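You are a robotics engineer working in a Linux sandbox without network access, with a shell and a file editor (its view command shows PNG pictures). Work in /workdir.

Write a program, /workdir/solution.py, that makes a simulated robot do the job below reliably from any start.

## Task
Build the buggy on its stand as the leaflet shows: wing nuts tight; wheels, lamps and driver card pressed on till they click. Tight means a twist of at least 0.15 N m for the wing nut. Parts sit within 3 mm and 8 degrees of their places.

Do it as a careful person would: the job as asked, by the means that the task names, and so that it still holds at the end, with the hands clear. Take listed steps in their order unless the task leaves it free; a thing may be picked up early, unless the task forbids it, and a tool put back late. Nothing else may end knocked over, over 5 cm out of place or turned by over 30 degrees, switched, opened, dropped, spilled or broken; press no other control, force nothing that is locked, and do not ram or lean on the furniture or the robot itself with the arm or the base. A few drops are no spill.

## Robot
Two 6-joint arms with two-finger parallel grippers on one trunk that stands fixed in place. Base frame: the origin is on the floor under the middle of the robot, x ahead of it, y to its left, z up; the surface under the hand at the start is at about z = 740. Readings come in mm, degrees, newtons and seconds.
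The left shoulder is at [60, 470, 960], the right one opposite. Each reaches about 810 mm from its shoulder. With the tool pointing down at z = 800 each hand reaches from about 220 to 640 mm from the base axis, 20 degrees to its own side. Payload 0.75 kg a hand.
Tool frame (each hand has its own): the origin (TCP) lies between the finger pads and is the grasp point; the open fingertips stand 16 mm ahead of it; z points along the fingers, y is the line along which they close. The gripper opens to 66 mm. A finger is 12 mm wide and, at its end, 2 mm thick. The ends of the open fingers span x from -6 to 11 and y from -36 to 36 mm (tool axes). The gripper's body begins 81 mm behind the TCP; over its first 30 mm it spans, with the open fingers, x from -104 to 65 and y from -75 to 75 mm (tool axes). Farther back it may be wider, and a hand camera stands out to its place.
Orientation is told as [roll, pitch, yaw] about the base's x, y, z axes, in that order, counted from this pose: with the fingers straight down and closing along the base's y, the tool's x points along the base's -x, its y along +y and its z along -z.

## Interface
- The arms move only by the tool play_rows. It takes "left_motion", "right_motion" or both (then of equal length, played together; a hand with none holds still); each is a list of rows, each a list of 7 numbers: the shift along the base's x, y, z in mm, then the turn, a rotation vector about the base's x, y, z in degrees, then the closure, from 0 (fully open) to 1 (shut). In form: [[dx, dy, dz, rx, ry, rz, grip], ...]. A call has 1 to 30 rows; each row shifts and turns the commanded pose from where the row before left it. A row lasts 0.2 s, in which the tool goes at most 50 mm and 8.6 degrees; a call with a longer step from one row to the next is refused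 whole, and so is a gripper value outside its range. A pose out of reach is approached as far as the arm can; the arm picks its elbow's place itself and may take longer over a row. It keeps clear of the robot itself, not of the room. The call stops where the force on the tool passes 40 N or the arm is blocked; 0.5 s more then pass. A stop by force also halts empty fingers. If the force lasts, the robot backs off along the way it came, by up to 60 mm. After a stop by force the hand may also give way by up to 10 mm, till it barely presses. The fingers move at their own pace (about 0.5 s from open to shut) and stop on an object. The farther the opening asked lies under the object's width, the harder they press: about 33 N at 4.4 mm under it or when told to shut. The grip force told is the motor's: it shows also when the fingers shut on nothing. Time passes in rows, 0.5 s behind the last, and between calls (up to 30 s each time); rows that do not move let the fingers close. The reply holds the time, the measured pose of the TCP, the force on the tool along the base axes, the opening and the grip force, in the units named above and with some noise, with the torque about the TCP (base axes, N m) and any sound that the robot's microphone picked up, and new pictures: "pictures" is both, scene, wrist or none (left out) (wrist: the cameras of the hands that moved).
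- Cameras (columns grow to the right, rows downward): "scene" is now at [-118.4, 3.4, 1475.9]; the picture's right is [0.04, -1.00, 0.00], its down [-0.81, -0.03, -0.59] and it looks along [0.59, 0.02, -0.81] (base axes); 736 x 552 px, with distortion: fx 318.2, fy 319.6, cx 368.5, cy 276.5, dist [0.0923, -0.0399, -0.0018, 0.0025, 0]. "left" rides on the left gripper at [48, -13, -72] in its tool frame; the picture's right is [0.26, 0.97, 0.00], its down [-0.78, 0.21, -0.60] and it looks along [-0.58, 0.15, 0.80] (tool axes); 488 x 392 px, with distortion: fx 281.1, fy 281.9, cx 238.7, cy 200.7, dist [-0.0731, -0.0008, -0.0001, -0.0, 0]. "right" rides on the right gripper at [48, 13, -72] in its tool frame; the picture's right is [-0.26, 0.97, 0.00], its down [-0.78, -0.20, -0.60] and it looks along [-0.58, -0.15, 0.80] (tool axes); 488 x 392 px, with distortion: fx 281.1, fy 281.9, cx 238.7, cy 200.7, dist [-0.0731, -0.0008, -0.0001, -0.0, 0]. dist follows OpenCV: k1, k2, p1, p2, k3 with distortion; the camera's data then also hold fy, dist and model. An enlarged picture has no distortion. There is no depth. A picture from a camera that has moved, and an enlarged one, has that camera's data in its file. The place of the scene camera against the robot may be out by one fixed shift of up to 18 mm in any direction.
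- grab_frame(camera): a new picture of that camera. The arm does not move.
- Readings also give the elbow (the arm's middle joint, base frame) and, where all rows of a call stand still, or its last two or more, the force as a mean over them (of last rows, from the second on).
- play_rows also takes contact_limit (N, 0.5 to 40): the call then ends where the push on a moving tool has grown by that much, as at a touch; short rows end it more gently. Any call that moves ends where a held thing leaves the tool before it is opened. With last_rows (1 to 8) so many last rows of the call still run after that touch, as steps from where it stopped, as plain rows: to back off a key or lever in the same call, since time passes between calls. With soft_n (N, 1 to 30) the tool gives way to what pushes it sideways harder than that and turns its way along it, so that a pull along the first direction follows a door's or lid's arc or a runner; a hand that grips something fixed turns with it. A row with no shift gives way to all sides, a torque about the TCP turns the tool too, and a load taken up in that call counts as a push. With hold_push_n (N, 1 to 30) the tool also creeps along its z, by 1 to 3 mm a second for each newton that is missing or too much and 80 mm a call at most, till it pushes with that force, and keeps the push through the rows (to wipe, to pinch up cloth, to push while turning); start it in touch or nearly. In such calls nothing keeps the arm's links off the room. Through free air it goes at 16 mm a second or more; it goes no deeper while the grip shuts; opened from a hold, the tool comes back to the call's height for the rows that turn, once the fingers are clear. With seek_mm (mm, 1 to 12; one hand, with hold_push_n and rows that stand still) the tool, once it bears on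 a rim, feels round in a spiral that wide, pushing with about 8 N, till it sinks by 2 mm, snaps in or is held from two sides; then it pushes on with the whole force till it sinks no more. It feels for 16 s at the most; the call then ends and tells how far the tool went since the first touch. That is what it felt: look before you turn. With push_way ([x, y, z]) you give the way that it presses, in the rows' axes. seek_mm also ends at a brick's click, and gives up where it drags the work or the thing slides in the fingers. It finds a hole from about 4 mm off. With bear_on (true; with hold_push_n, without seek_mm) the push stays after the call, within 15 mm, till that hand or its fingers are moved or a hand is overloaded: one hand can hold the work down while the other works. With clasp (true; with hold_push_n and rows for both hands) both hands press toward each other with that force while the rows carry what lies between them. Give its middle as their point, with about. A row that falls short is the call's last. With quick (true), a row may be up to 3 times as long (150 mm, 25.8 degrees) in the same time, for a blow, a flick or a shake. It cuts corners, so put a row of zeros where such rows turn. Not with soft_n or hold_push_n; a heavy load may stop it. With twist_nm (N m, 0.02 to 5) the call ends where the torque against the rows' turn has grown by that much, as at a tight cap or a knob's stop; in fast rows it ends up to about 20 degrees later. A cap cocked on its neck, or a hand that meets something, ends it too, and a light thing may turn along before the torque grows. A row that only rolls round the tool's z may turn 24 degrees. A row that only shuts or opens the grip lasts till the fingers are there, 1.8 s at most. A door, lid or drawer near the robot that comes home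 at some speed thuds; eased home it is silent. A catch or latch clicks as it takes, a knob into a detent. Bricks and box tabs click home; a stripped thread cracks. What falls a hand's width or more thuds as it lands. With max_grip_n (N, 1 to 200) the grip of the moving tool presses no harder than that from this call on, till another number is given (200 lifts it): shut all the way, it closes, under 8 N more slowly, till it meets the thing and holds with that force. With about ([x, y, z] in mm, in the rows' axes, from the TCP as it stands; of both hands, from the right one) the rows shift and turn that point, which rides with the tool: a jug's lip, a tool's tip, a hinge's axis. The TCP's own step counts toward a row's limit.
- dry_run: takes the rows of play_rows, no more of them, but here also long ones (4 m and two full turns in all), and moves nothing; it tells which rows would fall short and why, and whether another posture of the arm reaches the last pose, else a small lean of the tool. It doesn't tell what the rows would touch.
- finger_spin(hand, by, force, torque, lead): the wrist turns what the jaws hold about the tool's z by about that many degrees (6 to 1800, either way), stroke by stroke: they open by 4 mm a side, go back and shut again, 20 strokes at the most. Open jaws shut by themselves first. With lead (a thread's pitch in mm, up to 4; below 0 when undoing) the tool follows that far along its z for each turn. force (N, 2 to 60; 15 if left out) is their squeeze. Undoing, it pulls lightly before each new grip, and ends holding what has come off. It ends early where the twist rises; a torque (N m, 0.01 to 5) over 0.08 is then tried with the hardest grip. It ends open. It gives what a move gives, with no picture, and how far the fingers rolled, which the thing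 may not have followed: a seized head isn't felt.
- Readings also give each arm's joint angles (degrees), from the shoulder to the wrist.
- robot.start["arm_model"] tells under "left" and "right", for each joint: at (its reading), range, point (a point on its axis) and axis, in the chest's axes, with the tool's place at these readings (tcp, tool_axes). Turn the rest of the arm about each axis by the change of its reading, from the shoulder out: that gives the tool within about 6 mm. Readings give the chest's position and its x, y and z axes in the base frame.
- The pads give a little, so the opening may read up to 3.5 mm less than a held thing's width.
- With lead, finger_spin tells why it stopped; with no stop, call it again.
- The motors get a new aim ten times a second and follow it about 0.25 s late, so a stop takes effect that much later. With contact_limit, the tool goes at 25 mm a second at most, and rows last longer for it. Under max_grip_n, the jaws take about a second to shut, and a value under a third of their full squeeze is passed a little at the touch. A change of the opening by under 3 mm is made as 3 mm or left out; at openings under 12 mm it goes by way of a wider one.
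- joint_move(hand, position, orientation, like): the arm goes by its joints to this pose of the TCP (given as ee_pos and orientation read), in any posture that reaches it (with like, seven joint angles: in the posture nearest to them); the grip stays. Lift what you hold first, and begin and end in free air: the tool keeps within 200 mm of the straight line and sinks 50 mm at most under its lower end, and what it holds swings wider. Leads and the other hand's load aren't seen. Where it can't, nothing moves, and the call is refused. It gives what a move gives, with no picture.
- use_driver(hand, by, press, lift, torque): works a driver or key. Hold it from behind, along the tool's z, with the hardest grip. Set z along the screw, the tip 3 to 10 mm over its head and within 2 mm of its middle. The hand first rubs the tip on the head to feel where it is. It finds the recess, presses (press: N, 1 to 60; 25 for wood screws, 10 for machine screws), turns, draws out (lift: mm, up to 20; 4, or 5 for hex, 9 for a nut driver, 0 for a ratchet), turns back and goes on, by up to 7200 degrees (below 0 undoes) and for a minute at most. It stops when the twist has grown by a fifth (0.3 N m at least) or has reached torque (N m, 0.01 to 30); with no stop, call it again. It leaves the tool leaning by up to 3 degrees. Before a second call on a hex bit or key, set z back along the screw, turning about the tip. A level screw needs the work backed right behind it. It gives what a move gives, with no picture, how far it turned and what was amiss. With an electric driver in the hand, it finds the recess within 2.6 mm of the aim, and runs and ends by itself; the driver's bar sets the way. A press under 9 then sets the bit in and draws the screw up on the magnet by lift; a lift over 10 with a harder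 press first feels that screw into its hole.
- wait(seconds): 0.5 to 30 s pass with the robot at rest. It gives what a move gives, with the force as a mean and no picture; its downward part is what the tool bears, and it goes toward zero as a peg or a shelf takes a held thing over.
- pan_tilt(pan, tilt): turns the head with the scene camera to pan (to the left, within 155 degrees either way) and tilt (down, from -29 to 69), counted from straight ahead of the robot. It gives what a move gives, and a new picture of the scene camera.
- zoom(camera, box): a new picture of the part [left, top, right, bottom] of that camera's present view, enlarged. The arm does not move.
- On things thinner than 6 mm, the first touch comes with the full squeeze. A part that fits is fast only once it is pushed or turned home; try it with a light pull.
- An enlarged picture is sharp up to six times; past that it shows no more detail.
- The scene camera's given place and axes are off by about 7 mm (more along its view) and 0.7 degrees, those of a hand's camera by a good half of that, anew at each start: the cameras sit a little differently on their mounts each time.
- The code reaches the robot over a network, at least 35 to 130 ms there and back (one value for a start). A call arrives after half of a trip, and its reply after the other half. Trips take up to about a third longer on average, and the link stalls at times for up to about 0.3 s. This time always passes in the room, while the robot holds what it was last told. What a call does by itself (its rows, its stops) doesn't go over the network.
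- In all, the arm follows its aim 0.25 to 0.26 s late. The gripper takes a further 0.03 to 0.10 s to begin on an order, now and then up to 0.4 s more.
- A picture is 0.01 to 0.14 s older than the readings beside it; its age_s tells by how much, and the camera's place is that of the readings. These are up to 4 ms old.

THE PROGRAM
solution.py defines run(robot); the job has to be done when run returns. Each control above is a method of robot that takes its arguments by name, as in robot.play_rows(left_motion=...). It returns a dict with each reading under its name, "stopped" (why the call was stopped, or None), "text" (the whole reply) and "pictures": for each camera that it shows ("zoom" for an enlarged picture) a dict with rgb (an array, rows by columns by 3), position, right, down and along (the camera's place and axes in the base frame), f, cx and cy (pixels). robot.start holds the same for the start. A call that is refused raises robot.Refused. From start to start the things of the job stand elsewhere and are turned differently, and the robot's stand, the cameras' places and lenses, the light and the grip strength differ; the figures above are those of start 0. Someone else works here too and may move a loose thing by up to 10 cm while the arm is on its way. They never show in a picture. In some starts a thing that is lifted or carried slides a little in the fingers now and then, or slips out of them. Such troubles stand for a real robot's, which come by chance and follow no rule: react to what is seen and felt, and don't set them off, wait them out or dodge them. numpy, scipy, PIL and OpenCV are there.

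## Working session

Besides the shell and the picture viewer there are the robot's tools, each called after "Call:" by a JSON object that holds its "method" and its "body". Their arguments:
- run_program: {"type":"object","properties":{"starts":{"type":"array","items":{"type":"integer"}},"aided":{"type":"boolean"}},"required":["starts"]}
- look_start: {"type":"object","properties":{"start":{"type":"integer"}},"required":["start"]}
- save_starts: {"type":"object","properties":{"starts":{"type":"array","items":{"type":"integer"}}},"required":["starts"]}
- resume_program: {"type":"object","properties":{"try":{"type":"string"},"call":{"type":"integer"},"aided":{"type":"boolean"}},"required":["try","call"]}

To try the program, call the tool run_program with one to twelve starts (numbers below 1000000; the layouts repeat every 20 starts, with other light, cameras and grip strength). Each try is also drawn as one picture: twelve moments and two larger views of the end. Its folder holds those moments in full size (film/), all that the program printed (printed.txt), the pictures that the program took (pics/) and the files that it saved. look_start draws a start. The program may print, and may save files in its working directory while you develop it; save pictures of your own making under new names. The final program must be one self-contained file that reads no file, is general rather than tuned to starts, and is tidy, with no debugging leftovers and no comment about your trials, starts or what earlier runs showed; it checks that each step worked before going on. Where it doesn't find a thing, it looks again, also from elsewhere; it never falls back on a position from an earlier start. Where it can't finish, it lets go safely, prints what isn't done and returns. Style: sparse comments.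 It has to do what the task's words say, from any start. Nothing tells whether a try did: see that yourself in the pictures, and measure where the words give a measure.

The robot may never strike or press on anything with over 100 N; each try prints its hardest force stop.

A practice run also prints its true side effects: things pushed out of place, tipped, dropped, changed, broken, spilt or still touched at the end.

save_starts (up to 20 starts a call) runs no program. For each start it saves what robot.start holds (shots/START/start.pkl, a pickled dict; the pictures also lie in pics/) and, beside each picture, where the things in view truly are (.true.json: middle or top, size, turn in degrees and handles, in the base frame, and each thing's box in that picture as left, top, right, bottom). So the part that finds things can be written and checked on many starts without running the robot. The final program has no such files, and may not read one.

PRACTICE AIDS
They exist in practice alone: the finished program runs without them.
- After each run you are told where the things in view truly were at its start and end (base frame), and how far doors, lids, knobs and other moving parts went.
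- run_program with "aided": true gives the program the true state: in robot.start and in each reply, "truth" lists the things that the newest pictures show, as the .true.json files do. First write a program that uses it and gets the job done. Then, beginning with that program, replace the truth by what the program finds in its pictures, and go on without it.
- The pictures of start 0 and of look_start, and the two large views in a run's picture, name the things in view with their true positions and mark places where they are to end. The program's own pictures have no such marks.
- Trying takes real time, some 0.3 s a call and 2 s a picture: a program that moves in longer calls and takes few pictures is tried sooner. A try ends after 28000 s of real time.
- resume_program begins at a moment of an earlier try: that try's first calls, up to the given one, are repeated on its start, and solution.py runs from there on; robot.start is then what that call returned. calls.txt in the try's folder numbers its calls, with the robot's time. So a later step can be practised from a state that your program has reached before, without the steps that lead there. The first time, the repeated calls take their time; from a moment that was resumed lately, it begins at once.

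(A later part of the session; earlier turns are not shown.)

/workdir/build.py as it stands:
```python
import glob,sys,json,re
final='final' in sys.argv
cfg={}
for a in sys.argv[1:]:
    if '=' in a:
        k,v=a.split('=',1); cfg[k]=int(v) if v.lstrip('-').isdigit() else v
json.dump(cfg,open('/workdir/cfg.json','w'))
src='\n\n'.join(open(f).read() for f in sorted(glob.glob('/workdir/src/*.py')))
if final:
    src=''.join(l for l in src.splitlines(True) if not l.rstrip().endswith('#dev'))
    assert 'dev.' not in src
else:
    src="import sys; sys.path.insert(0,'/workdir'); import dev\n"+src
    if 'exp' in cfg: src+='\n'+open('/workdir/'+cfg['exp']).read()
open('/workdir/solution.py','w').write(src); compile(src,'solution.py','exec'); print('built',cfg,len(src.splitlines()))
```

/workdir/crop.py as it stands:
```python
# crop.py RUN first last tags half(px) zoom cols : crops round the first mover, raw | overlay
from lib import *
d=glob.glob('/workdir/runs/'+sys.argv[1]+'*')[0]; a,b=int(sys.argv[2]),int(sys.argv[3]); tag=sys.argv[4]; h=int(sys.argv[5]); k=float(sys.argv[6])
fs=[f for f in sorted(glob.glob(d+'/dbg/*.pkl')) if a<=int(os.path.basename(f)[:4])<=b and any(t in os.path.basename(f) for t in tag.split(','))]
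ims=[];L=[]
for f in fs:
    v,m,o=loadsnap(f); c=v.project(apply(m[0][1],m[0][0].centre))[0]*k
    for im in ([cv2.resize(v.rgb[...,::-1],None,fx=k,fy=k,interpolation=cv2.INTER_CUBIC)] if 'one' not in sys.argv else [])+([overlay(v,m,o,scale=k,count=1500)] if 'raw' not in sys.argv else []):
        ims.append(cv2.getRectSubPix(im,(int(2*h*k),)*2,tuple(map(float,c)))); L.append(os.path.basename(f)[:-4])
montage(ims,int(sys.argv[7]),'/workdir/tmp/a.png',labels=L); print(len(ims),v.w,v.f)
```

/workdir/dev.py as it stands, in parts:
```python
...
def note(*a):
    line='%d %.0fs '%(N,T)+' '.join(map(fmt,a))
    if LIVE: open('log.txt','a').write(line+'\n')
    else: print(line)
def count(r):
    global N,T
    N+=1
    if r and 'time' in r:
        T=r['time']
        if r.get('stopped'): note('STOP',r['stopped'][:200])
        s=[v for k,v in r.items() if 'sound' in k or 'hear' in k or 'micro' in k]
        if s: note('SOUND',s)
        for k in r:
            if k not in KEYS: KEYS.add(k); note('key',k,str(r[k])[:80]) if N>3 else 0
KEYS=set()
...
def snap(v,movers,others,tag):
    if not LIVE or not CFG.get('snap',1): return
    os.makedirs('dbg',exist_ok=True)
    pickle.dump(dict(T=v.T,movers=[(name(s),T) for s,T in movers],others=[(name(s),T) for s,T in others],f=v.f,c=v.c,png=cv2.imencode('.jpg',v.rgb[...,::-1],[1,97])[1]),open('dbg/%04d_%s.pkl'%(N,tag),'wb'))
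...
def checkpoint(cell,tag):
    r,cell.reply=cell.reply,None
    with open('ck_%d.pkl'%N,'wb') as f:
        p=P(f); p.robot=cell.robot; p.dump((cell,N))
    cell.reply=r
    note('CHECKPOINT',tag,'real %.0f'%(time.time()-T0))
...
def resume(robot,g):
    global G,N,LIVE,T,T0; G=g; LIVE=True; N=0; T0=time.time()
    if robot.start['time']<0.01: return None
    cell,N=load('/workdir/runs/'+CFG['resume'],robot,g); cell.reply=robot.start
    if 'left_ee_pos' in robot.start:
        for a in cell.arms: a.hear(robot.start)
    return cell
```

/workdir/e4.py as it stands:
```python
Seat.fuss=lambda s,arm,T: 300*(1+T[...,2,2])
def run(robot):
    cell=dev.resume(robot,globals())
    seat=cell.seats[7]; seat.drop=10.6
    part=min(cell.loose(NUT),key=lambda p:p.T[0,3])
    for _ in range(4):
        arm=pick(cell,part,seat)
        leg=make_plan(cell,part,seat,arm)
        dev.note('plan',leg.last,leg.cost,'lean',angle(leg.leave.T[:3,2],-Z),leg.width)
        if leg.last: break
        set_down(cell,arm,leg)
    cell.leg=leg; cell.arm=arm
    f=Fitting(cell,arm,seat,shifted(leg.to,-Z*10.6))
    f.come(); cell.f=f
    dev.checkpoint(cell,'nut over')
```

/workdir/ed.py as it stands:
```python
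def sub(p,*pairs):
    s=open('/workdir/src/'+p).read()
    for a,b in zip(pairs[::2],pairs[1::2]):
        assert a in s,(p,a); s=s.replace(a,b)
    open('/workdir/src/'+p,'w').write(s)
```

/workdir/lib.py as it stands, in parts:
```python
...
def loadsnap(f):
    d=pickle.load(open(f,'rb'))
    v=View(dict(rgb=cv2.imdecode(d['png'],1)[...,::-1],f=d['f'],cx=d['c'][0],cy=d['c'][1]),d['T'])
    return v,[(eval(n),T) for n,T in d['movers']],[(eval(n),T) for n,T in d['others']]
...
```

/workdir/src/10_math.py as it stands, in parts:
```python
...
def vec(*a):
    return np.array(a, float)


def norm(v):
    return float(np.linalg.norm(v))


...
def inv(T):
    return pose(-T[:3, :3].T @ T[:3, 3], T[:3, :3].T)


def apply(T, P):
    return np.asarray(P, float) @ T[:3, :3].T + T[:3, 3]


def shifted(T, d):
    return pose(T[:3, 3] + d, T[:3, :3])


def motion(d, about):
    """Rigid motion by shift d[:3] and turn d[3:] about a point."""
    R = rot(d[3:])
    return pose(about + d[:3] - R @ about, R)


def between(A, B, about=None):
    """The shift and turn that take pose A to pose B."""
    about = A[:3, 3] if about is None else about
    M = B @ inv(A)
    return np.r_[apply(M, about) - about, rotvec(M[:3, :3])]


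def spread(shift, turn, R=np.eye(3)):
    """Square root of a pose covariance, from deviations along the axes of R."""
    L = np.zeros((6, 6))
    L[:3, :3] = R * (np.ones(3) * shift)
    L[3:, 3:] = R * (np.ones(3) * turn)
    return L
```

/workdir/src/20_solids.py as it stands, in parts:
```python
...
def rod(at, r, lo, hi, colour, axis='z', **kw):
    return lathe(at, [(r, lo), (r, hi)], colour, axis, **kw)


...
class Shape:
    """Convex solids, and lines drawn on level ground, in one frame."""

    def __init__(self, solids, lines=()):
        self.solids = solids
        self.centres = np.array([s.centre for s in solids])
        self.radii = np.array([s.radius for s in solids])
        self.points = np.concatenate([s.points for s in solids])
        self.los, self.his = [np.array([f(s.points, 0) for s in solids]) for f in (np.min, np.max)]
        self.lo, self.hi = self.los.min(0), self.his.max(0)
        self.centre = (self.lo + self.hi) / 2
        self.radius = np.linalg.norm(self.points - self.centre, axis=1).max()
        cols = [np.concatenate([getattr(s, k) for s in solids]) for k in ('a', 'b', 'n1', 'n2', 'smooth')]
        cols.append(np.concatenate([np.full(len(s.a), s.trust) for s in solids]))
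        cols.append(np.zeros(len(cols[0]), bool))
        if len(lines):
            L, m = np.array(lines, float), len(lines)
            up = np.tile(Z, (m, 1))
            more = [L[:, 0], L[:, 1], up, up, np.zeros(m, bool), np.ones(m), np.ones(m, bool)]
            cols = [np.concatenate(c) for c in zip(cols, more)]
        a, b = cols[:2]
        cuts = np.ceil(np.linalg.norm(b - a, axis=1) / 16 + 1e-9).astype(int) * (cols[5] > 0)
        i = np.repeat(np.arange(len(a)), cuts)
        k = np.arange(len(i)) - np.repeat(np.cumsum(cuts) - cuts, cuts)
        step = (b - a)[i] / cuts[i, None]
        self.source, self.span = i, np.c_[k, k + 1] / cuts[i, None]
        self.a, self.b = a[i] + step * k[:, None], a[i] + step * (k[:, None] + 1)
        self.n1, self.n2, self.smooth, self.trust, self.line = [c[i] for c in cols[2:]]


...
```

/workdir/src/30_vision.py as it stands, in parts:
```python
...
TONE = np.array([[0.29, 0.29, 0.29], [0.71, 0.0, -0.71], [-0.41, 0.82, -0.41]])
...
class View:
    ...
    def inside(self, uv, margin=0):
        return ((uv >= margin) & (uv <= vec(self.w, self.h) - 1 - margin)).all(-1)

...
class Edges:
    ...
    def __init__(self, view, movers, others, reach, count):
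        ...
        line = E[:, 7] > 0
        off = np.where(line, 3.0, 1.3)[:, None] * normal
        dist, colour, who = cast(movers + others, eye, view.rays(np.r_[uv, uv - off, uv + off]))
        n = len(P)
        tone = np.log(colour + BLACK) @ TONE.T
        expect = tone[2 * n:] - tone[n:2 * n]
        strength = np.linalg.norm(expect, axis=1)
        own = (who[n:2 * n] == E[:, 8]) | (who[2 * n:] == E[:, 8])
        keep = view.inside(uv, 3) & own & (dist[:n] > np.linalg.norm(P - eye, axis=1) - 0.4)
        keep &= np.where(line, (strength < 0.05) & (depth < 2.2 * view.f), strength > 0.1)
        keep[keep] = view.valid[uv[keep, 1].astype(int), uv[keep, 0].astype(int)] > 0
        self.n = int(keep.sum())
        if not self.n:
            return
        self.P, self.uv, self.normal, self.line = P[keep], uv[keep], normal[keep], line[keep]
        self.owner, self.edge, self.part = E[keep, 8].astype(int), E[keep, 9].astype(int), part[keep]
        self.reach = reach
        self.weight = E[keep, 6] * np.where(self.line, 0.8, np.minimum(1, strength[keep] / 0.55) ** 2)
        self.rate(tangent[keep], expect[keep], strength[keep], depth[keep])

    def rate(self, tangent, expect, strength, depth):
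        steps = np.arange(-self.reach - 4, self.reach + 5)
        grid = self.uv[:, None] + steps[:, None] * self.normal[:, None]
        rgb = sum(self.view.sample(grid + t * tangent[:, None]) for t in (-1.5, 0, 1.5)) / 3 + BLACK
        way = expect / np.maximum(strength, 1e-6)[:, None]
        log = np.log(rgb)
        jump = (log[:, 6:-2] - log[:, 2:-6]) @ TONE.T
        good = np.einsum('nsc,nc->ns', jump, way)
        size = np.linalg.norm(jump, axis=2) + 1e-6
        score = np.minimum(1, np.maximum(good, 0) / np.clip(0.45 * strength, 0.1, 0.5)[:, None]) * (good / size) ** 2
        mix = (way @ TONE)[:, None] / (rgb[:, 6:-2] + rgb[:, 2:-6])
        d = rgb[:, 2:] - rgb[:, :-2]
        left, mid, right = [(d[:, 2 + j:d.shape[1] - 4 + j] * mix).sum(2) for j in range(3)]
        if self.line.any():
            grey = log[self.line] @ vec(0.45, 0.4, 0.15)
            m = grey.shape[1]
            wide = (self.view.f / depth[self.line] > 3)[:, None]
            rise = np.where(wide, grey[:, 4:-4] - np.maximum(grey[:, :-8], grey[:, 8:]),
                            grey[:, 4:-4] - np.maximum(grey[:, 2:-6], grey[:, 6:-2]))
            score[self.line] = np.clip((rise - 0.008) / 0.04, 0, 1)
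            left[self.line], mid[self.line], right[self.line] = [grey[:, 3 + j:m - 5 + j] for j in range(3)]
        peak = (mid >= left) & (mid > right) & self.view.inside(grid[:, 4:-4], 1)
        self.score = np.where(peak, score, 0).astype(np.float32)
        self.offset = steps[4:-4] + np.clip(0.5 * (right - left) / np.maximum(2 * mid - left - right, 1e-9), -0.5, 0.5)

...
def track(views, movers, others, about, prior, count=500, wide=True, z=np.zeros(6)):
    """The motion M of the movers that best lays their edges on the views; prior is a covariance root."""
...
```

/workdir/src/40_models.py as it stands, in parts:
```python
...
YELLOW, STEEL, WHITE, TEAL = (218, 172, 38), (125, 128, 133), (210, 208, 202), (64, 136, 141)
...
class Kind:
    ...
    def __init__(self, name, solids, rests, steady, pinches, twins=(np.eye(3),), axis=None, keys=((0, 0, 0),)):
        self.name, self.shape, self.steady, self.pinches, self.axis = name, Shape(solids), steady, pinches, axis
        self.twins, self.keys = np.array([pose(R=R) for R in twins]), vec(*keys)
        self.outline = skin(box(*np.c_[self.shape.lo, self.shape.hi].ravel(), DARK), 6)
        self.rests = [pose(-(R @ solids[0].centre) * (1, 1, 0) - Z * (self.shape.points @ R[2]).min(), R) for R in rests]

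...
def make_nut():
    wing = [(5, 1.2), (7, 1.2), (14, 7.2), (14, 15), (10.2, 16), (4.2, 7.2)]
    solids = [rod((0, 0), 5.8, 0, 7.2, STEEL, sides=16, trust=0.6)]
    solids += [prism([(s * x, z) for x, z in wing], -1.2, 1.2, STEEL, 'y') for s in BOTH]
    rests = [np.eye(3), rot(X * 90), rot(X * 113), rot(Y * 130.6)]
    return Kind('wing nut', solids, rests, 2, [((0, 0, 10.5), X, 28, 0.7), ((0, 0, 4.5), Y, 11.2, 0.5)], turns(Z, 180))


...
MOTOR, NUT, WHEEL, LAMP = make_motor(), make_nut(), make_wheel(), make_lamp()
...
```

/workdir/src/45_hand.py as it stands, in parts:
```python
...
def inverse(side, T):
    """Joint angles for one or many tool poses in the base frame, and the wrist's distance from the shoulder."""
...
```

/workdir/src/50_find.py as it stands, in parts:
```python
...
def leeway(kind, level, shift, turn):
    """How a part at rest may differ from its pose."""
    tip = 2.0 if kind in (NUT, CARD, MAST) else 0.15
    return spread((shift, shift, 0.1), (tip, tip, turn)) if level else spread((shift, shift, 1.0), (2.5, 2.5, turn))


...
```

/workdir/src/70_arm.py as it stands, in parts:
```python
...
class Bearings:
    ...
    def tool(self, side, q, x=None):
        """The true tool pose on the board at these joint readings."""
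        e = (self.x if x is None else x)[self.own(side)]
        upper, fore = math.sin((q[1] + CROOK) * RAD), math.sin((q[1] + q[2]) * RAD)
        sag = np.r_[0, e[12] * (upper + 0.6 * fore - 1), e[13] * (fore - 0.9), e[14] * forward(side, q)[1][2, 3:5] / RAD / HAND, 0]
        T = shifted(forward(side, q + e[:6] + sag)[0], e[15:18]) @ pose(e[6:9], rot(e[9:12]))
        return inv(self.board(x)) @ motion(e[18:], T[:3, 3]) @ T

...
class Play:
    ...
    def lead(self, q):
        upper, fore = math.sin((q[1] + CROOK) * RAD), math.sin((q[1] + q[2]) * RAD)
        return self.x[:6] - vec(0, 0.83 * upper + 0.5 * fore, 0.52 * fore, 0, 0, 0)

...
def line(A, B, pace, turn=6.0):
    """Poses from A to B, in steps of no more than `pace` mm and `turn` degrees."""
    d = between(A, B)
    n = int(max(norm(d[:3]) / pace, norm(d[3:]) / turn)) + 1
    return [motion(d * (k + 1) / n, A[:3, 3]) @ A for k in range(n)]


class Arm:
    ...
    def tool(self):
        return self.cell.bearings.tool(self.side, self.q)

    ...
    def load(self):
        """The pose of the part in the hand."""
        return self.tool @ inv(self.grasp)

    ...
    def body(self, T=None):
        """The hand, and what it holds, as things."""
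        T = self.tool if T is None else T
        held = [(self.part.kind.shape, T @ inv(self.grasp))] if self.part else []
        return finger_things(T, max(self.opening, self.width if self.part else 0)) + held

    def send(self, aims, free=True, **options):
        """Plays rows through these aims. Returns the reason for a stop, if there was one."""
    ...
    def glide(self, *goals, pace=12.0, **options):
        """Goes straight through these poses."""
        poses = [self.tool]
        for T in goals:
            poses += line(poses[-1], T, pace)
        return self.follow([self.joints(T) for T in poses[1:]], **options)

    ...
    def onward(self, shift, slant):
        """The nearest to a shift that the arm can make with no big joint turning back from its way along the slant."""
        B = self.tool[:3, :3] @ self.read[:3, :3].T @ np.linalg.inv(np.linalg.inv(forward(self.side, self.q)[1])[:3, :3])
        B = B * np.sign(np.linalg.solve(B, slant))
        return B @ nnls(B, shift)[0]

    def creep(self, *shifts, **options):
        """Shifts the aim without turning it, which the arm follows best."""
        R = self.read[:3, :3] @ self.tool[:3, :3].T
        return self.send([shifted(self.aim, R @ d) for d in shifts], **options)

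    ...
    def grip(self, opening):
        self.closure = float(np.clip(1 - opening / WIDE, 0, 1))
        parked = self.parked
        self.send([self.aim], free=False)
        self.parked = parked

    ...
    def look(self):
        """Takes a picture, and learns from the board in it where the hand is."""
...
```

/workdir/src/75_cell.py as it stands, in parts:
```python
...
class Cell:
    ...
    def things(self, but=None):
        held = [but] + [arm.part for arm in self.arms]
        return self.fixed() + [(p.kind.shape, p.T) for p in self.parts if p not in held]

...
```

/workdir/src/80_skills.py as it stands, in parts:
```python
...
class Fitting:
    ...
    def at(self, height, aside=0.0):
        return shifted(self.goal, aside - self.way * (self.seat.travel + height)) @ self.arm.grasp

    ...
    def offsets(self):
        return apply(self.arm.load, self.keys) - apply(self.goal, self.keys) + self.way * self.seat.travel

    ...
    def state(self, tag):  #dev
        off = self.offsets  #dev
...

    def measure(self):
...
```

View /workdir/tmp/a.png

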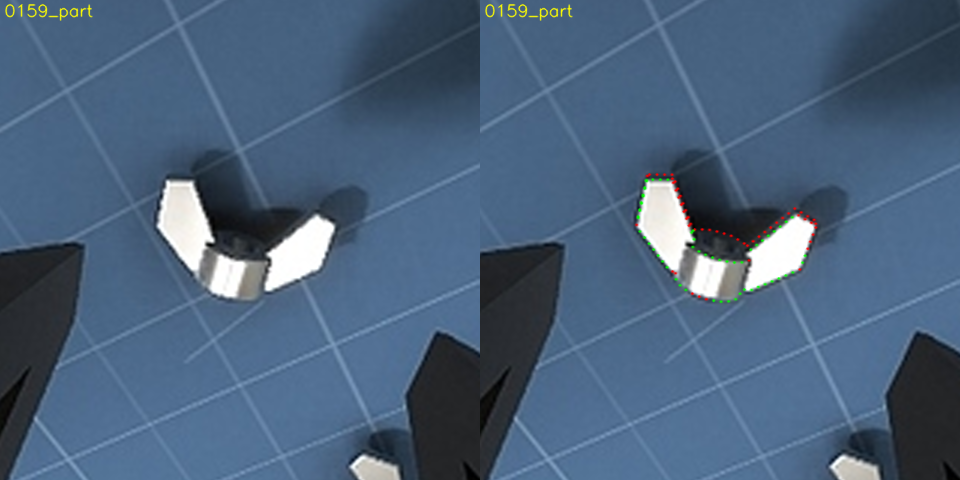

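```bash
cd /workdir && export OMP_NUM_THREADS=1 && python - <<'E'
from ed import sub
sub('20_solids.py',"        cols.append(np.zeros(len(cols[0]), bool))\n","        cols.append(np.zeros(len(cols[0]), bool))\n",
"def __init__(self, solids, lines=()):\n        self.solids = solids","def __init__(self, solids, lines=(), shiny=False):\n        self.solids, self.shiny = solids, shiny")
sub('30_vision.py',"""        self.weight = E[keep, 6] * np.where(self.line, 0.8, np.minimum(1, strength[keep] / 0.55) ** 2)
""","""        self.shiny = np.array([s.shiny for s, _ in movers])[self.owner]
        strength[keep] = np.where(self.shiny, np.where(who[n:2 * n] == who[2 * n:], 0.3, 0.55)[keep], strength[keep])
        self.weight = E[keep, 6] * np.where(self.line, 0.8, np.minimum(1, strength[keep] / 0.55) ** 2)
""","""        if self.line.any():
""","""        if self.shiny.any():
            # Bare metal may look bright or dark.
            score[self.shiny] = np.minimum(1, size[self.shiny] / 0.4)
            slope = np.linalg.norm((d / (rgb[:, 2:] + rgb[:, :-2]) ** 0.5)[self.shiny] @ TONE.T, axis=2)
            left[self.shiny], mid[self.shiny], right[self.shiny] = [slope[:, 2 + j:slope.shape[1] - 4 + j] for j in range(3)]
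        if self.line.any():
""")
sub('40_models.py',"self.name, self.shape, self.steady, self.pinches, self.axis = name, Shape(solids), steady, pinches, axis",
"self.name, self.steady, self.pinches, self.axis = name, steady, pinches, axis\n        self.shape = Shape(solids, shiny=all(tuple(s.colour) == STEEL for s in solids))")
s=open('dev.py').read().replace("if N>3 else 0","if len(KEYS)>26 else 0"); open('dev.py','w').write(s)
E
cat > t37.py <<'E'
from lib import *
f=glob.glob('runs/022*/dbg/*part.pkl')[0]; v,m,o=loadsnap(f); T=m[0][1]; c=apply(T,NUT.shape.centre)
for tilt in(0,10,23):
  for dz in (0,):
    U=T@motion(vec(0,0,0,tilt,0,0),vec(0,0,7))
    fit=track([v],[(NUT.shape,U)],o,c,leeway(NUT,True,3,8),300); print(tilt,fit.quality,fit.points,between(T,fit.M@U),(fit.M@U)[2,:3])
E
python t37.py; python build.py exp=e4.py resume=020_start12/ck_157.pkl
```

```text
0 0.870368974284004 90.1884297520661 [ 0.12 -0.06  0.12 -1.4  -0.23 -0.07] [0.03 1.   0.  ]
10 0.8846669011726104 93.6793388429752 [ 0.23 -0.12  0.55 -4.52 -3.33 -0.13] [ 0.03  1.   -0.08]
23 0.8051663390753379 79.07603305785125 [  0.42  -0.09   2.48 -12.52 -17.04   0.01] [-0.03  0.94 -0.34]
built {'exp': 'e4.py', 'resume': '020_start12/ck_157.pkl'} 1823
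```

Call:
{"method": "resume_program", "body": {"try": "020_start12", "call": 157}}

```text
start 12: the program ran to its end; ended at 276 s after 47 calls; force stops 0; side effects: bg nut1 is still touched; picture: runs/023_start12/film.png
truly, at the start (base frame, mm): yellow drive motor middle [355.0, 282.0, 760.0], turned 0.0 degrees; yellow drive motor middle [485.0, 282.0, 760.0], turned 180.0 degrees; yellow drive motor middle [355.0, -182.0, 760.0], turned 0.0 degrees; yellow drive motor middle [485.0, -182.0, 760.0], turned -180.0 degrees; teal clamp bar middle [407.0, 390.0, 760.0], turned -90.0 degrees; teal clamp bar middle [459.0, 390.0, 760.0], turned -90.0 degrees; grey bumper middle [479.0, 467.0, 755.0], turned 180.0 degrees; block battery middle [409.0, -246.0, 773.0], turned 46.0 degrees; flag mast middle [530.0, -303.0, 801.0], turned -90.0 degrees; red wheel middle [313.0, 184.0, 775.0], turned 0.0 degrees; red wheel middle [403.0, 184.0, 775.0], turned -180.0 degrees; red wheel middle [313.0, -84.0, 775.0], turned 0.0 degrees; red wheel middle [403.0, -84.0, 775.0], turned 180.0 degrees; wing nut middle [371.0, 399.0, 755.0], turned -50.0 degrees; amber lamp middle [373.0, -368.0, 756.0], turned -81.0 degrees; wing nut middle [307.0, 403.0, 755.0], turned -132.0 degrees
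truly, at the end (base frame, mm): yellow drive motor middle [394.0, 90.0, 781.0], turned 0.0 degrees; yellow drive motor middle [477.0, 90.0, 781.0], turned 180.0 degrees; yellow drive motor middle [395.0, 10.0, 781.0], turned 0.0 degrees; yellow drive motor middle [477.0, 10.0, 781.0], turned 180.0 degrees; teal clamp bar middle [381.0, 49.0, 795.0], turned 90.0 degrees; teal clamp bar middle [490.0, 50.0, 795.0], turned -90.0 degrees; grey bumper middle [479.0, 467.0, 755.0], turned 180.0 degrees; block battery middle [409.0, -246.0, 773.0], turned 46.0 degrees; flag mast middle [530.0, -303.0, 801.0], turned -90.0 degrees; red wheel middle [313.0, 184.0, 775.0], turned 0.0 degrees; red wheel middle [403.0, 184.0, 775.0], turned 180.0 degrees; red wheel middle [313.0, -84.0, 775.0], turned 0.0 degrees; red wheel middle [403.0, -84.0, 775.0], turned -180.0 degrees; wing nut middle [371.0, 399.0, 755.0], turned -50.0 degrees; amber lamp middle [373.0, -368.0, 756.0], turned -81.0 degrees; wing nut middle [381.0, 47.0, 840.0], turned -1.0 degrees
```

```bash
cd /workdir && export OMP_NUM_THREADS=1 && grep -vE "look|key" runs/023_start12/log.txt | cut -c1-140; python crop.py 023 0 999 part,held,ins 70 2 6 one
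```

```text
157 0s leg front wing nut left 18.76 False lean 0.26 open 44.00 [0.0 0.0 1.0]
159 213s part wing nut [0.1 0.0 -0.1 -0.5 0.9 -0.2] 0.87 88.26
161 217s part wing nut [0.0 -0.0 -0.1 -0.2 0.8 -0.1] 0.81 104.40
166 222s pinch off [0.1 -0.7 -0.8 -0.2 0.0 -0.0]
167 223s width 26.80 28.00
169 224s load [-0.8 0.4 2.6 -1.2 3.4 -1.4] 0.86 87.04
169 224s plan False 18.38 lean 3.57 28.00
171 230s load [-0.2 0.1 0.6 -0.7 -1.4 -0.4] 0.88 85.66
175 234s part wing nut [-0.5 1.1 -0.1 0.0 2.6 -1.8] 0.83 92.15
175 234s leg front wing nut left 14.04 False lean 45.06 open 38.00 [0.0 0.0 1.0]
177 239s part wing nut [-0.1 -0.1 0.1 -1.3 -1.7 -0.3] 0.86 91.69
179 241s part wing nut [0.2 -0.0 0.1 -0.6 -0.6 1.0] 0.78 83.12
183 245s pinch off [-0.4 0.7 -0.6 0.1 0.1 0.1]
184 246s width 26.80 28.00
186 248s load [0.1 0.3 -0.9 -0.6 0.1 0.1] 0.79 82.59
186 248s plan False 5.44 lean 44.89 28.00
189 256s load [-0.4 0.0 0.9 0.1 0.4 0.3] 0.79 84.35
193 261s part wing nut [0.6 -0.0 0.0 0.7 0.1 -0.3] 0.76 60.94
193 261s leg front wing nut left 0.02 True lean 0.73 open 27.20 [0.0 0.0 1.0]
195 266s part wing nut [-0.4 0.3 -0.0 0.5 1.3 -0.5] 0.70 66.78
197 268s part wing nut [0.2 -0.7 0.0 -2.6 -0.7 0.2] 0.69 78.24
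199 270s pinch off [0.4 -0.2 0.8 0.1 0.1 -0.1]
200 271s width 10.40 11.20
202 272s load [-0.5 0.2 -0.1 0.0 -1.0 -0.6] 0.72 71.58
202 272s plan True 0.05 lean 0.99 11.20
204 276s load [0.3 -0.1 -0.6 0.0 -0.1 -0.1] 0.78 70.02
204 276s chassis [0.3 0.1 0.1 0.0 -0.0 0.2] 0.60 145.25
204 276s    seen aside [-0.0 -2.4 0.0] h [23.8] turn [-0.4 -0.0 -0.0] F [-3.0 4.1 1.6]
204 276s CHECKPOINT nut over real 126
12 488 246.9
```

View /workdir/tmp/a.png

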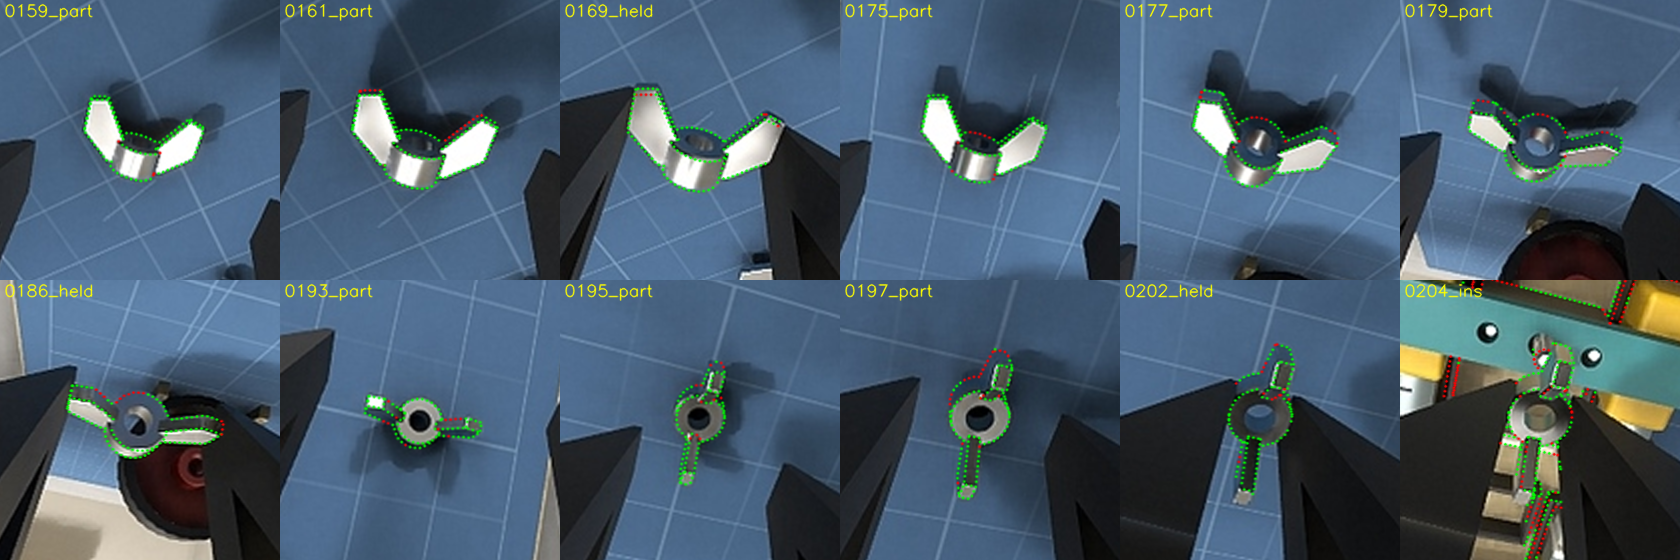

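```bash
cd /workdir && tail -2 runs/023_start12/calls.txt; python - <<'E'
from ed import sub
sub('40_models.py',"solids = [rod((0, 0), 5.8, 0, 7.2, STEEL, sides=16, trust=0.6)]","solids = [rod((0, 0), 5.8, 0, 7.2, STEEL, sides=16), rod((0, 0), 2.8, -0.02, 7.22, STEEL, sides=16)]")
sub('30_vision.py',"np.where(who[n:2 * n] == who[2 * n:], 0.3, 0.55)[keep]","np.where(who[n:2 * n] == who[2 * n:], 0.4, 0.55)[keep]",
"(depth < 2.2 * view.f), strength > 0.1)","(depth < 2.2 * view.f), (strength > 0.1) | shiny)",
"        keep = view.inside(uv, 3) & own","        shiny = np.array([s.shiny for s, _ in movers])[E[:, 8].astype(int)]\n        keep = view.inside(uv, 3) & own",
"np.array([s.shiny for s, _ in movers])[self.owner]","shiny[keep]")
E
cat > e5.py <<'E'
def run(robot):
    cell=dev.resume(robot,globals()); arm,f=cell.arm,cell.f; way=-Z
    def tell(): dev.note('TEXT',[l for l in cell.reply['text'].split('\n') if not l.startswith(('left_','right','chest','head','time'))],'M',arm.moment,'gap',(inverse(1,arm.aim)[0]-arm.q-arm.play.lead(arm.q)))
    for attempt in range(6):
        slant=arm.slant(f.goal[:3,3],way)
        lift=[shifted(arm.tool,-way*5)] if f.height<3 else []
        arm.glide(*lift,f.at(0,-slant*8),f.at(0,-slant*4.5),pace=5); f.measure()
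        for _ in range(3):
            if f.height>2.2: arm.creep(arm.onward(-slant*max(1.4,f.height-4)-f.offsets.mean(0),slant)); f.state('creep')
        arm.creep(arm.onward(-f.offsets.mean(0),slant)+way*3); f.measure(); tell()
        if norm(f.offsets[0,:2])<0.6 and attempt>1: break
    dev.checkpoint(cell,'on stud')
    for k in range(5):
        c=arm.read[:3,:3]@arm.tool[:3,:3].T
        p=apply(arm.read@inv(arm.tool),arm.load[:3,3]); ax=c@Z
        arm.send([motion(np.r_[-ax*0.1*(i+1),-ax*8*(i+1)],p+(arm.aim-arm.read)[:3,3])@arm.aim for i in range(4)],free=False); tell(); f.measure()
    dev.checkpoint(cell,'turned')
    part=arm.part; part.T=arm.load; arm.grip(36); arm.part=None; arm.glide(shifted(arm.tool,Z*22))
    view=arm.look(); fit=track([view],[(NUT.shape,part.T)],cell.things(part)+arm.body(),part.T[:3,3],spread(1,3),300); part.T=fit.M@part.T
    dev.note('nut',(inv(cell.chassis)@part.T)[:3,3],fit.quality); dev.snap(view,[(NUT.shape,part.T)],cell.things(part)+arm.body(),'placed')
    dev.checkpoint(cell,'released')
E
python build.py exp=e5.py resume=023_start12/ck_204.pkl
```

```text
203 275.6 s play_rows
204 275.7 s zoom
built {'exp': 'e5.py', 'resume': '023_start12/ck_204.pkl'} 1830
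```

Call:
{"method": "resume_program", "body": {"try": "023_start12", "call": 204}}

```text
start 12: the program ran to its end; ended at 305 s after 39 calls; force stops 0; side effects: none; picture: runs/024_start12/film.png
truly, at the start (base frame, mm): yellow drive motor middle [355.0, 282.0, 760.0], turned 0.0 degrees; yellow drive motor middle [485.0, 282.0, 760.0], turned 180.0 degrees; yellow drive motor middle [355.0, -182.0, 760.0], turned 0.0 degrees; yellow drive motor middle [485.0, -182.0, 760.0], turned -180.0 degrees; teal clamp bar middle [407.0, 390.0, 760.0], turned -90.0 degrees; teal clamp bar middle [459.0, 390.0, 760.0], turned -90.0 degrees; grey bumper middle [479.0, 467.0, 755.0], turned 180.0 degrees; block battery middle [409.0, -246.0, 773.0], turned 46.0 degrees; flag mast middle [530.0, -303.0, 801.0], turned -90.0 degrees; red wheel middle [313.0, 184.0, 775.0], turned 0.0 degrees; red wheel middle [403.0, 184.0, 775.0], turned -180.0 degrees; red wheel middle [313.0, -84.0, 775.0], turned 0.0 degrees; red wheel middle [403.0, -84.0, 775.0], turned 180.0 degrees; wing nut middle [371.0, 399.0, 755.0], turned -50.0 degrees; amber lamp middle [373.0, -368.0, 756.0], turned -81.0 degrees; wing nut middle [307.0, 403.0, 755.0], turned -132.0 degrees
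truly, at the end (base frame, mm): yellow drive motor middle [394.0, 89.0, 781.0], turned 1.0 degrees; yellow drive motor middle [477.0, 89.0, 781.0], turned -180.0 degrees; yellow drive motor middle [395.0, 9.0, 781.0], turned 1.0 degrees; yellow drive motor middle [477.0, 10.0, 781.0], turned 180.0 degrees; teal clamp bar middle [381.0, 48.0, 795.0], turned 91.0 degrees; teal clamp bar middle [490.0, 49.0, 795.0], turned -90.0 degrees; grey bumper middle [479.0, 467.0, 755.0], turned 180.0 degrees; block battery middle [409.0, -246.0, 773.0], turned 46.0 degrees; flag mast middle [530.0, -303.0, 801.0], turned -90.0 degrees; red wheel middle [314.0, 184.0, 775.0], turned 0.0 degrees; red wheel middle [404.0, 184.0, 775.0], turned -180.0 degrees; red wheel middle [314.0, -84.0, 775.0], turned 0.0 degrees; red wheel middle [404.0, -84.0, 775.0], turned -180.0 degrees; wing nut middle [371.0, 399.0, 755.0], turned -50.0 degrees; amber lamp middle [373.0, -368.0, 756.0], turned -81.0 degrees; wing nut middle [381.0, 49.0, 810.0], turned -161.0 degrees
```

```bash
cd /workdir && export OMP_NUM_THREADS=1 && grep -vE "look|key|chassis|load" runs/024_start12/log.txt | cut -c1-190; python crop.py 024 0 999 ins,placed 60 2.5 6 one
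```

```text
206 278s    seen aside [-1.7 1.5 0.0] h [3.9] turn [-0.4 1.4 0.0] F [-6.9 7.3 2.2]
207 279s    creep aside [-1.9 1.1 0.0] h [-0.1] turn [-0.1 1.6 0.1] F [-9.2 10.6 1.4]
209 280s    seen aside [-0.5 0.6 0.0] h [-2.9] turn [-0.6 1.4 0.0] F [-9.0 10.4 2.0]
209 280s TEXT ["left joints allow a turn about the tool's z of: [220.0, -120.0]"] M [0.1 -0.0 0.1] gap [-0.3 0.8 -0.8 0.0 -0.0 -0.2]
211 281s    seen aside [-3.0 1.1 0.0] h [3.2] turn [-0.3 0.2 0.0] F [-8.9 10.6 0.9]
212 282s    creep aside [-1.3 -1.0 0.0] h [1.4] turn [-0.4 0.2 -0.0] F [-9.6 10.7 0.0]
214 283s    seen aside [-0.6 -0.9 0.0] h [-0.8] turn [-0.7 0.0 -0.0] F [-9.5 11.2 2.6]
214 283s TEXT ["left joints allow a turn about the tool's z of: [230.0, -120.0]"] M [0.0 0.1 0.1] gap [-0.4 0.8 -0.4 -0.1 -0.2 -0.2]
216 285s    seen aside [-2.4 1.8 0.0] h [4.0] turn [0.2 -0.3 -0.0] F [-8.1 9.6 1.1]
217 286s    creep aside [-0.6 -0.5 0.0] h [0.6] turn [0.1 -0.4 0.0] F [-9.5 11.9 1.1]
219 287s    seen aside [0.0 -1.0 0.0] h [-0.8] turn [-0.2 -0.2 -0.0] F [-4.4 4.2 3.9]
219 287s TEXT ["left joints allow a turn about the tool's z of: [230.0, -120.0]"] M [0.1 0.1 0.1] gap [-0.2 0.8 -0.2 -0.3 -0.1 -0.2]
221 288s    seen aside [-1.2 -0.6 0.0] h [3.5] turn [0.1 -0.4 -0.0] F [1.3 -1.7 2.0]
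222 289s    creep aside [-0.9 -0.9 0.0] h [3.4] turn [-0.0 -0.4 0.0] F [-4.8 4.0 2.0]
223 290s    creep aside [-0.5 -1.3 0.0] h [1.3] turn [0.1 -0.4 0.0] F [-4.4 6.6 2.8]
225 291s    seen aside [0.0 -1.9 0.0] h [0.1] turn [-0.5 -0.7 -0.0] F [-1.2 2.4 3.9]
225 291s TEXT ["left joints allow a turn about the tool's z of: [230.0, -120.0]"] M [0.1 0.1 0.1] gap [-0.4 1.1 -0.4 -0.1 0.3 -0.5]
227 293s    seen aside [-3.4 0.1 0.0] h [3.9] turn [-0.5 0.8 -0.0] F [-7.0 9.0 2.1]
228 294s    creep aside [-3.1 -0.7 0.0] h [1.2] turn [-0.4 0.9 -0.2] F [-8.9 10.5 1.2]
230 295s    seen aside [0.0 -0.1 0.0] h [-2.4] turn [-0.3 1.1 0.0] F [-9.8 10.6 1.7]
230 295s TEXT ["left joints allow a turn about the tool's z of: [230.0, -120.0]"] M [0.0 0.0 0.2] gap [-0.4 0.8 -0.5 0.0 0.0 -0.4]
230 295s CHECKPOINT on stud real 45
231 296s TEXT ["left joints allow a turn about the tool's z of: [190.0, -150.0]"] M [0.1 0.1 0.1] gap [-0.2 0.7 -0.3 -0.4 -0.3 -0.4]
232 296s    seen aside [0.4 -0.2 0.0] h [-3.0] turn [-0.3 1.9 -0.0] F [-6.5 6.3 1.8]
233 298s TEXT ["left joints allow a turn about the tool's z of: [160.0, -180.0]"] M [0.1 0.1 0.2] gap [-0.1 0.8 -0.5 -0.6 0.1 -0.5]
234 298s    seen aside [0.5 -0.8 0.0] h [-3.9] turn [-1.1 2.7 -0.0] F [-2.0 0.8 2.8]
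235 300s TEXT ["left joints allow a turn about the tool's z of: [130.0, -210.0]"] M [-0.1 0.1 0.2] gap [-0.1 0.6 -0.2 -0.5 -0.2 -0.5]
236 300s    seen aside [0.5 -0.3 0.0] h [-4.6] turn [0.4 3.8 0.0] F [-9.6 10.3 1.0]
237 301s TEXT ["left joints allow a turn about the tool's z of: [100.0, -240.0]"] M [0.0 0.1 0.2] gap [-0.1 0.3 0.2 -0.7 -0.5 -0.5]
238 301s    seen aside [-0.1 -0.3 0.0] h [-5.8] turn [2.3 1.6 0.0] F [-2.5 1.8 3.7]
239 303s TEXT ["left joints allow a turn about the tool's z of: [70.0, -280.0]"] M [-0.1 -0.1 0.2] gap [0.0 -0.0 0.6 -0.7 -1.0 -0.2]
240 303s    seen aside [-0.1 0.1 0.0] h [-7.0] turn [1.6 0.4 0.0] F [2.9 -5.0 5.5]
240 303s CHECKPOINT turned real 73
243 305s nut [-55.1 0.0 33.0] 0.63
243 305s CHECKPOINT released real 77
16 488 246.9
```

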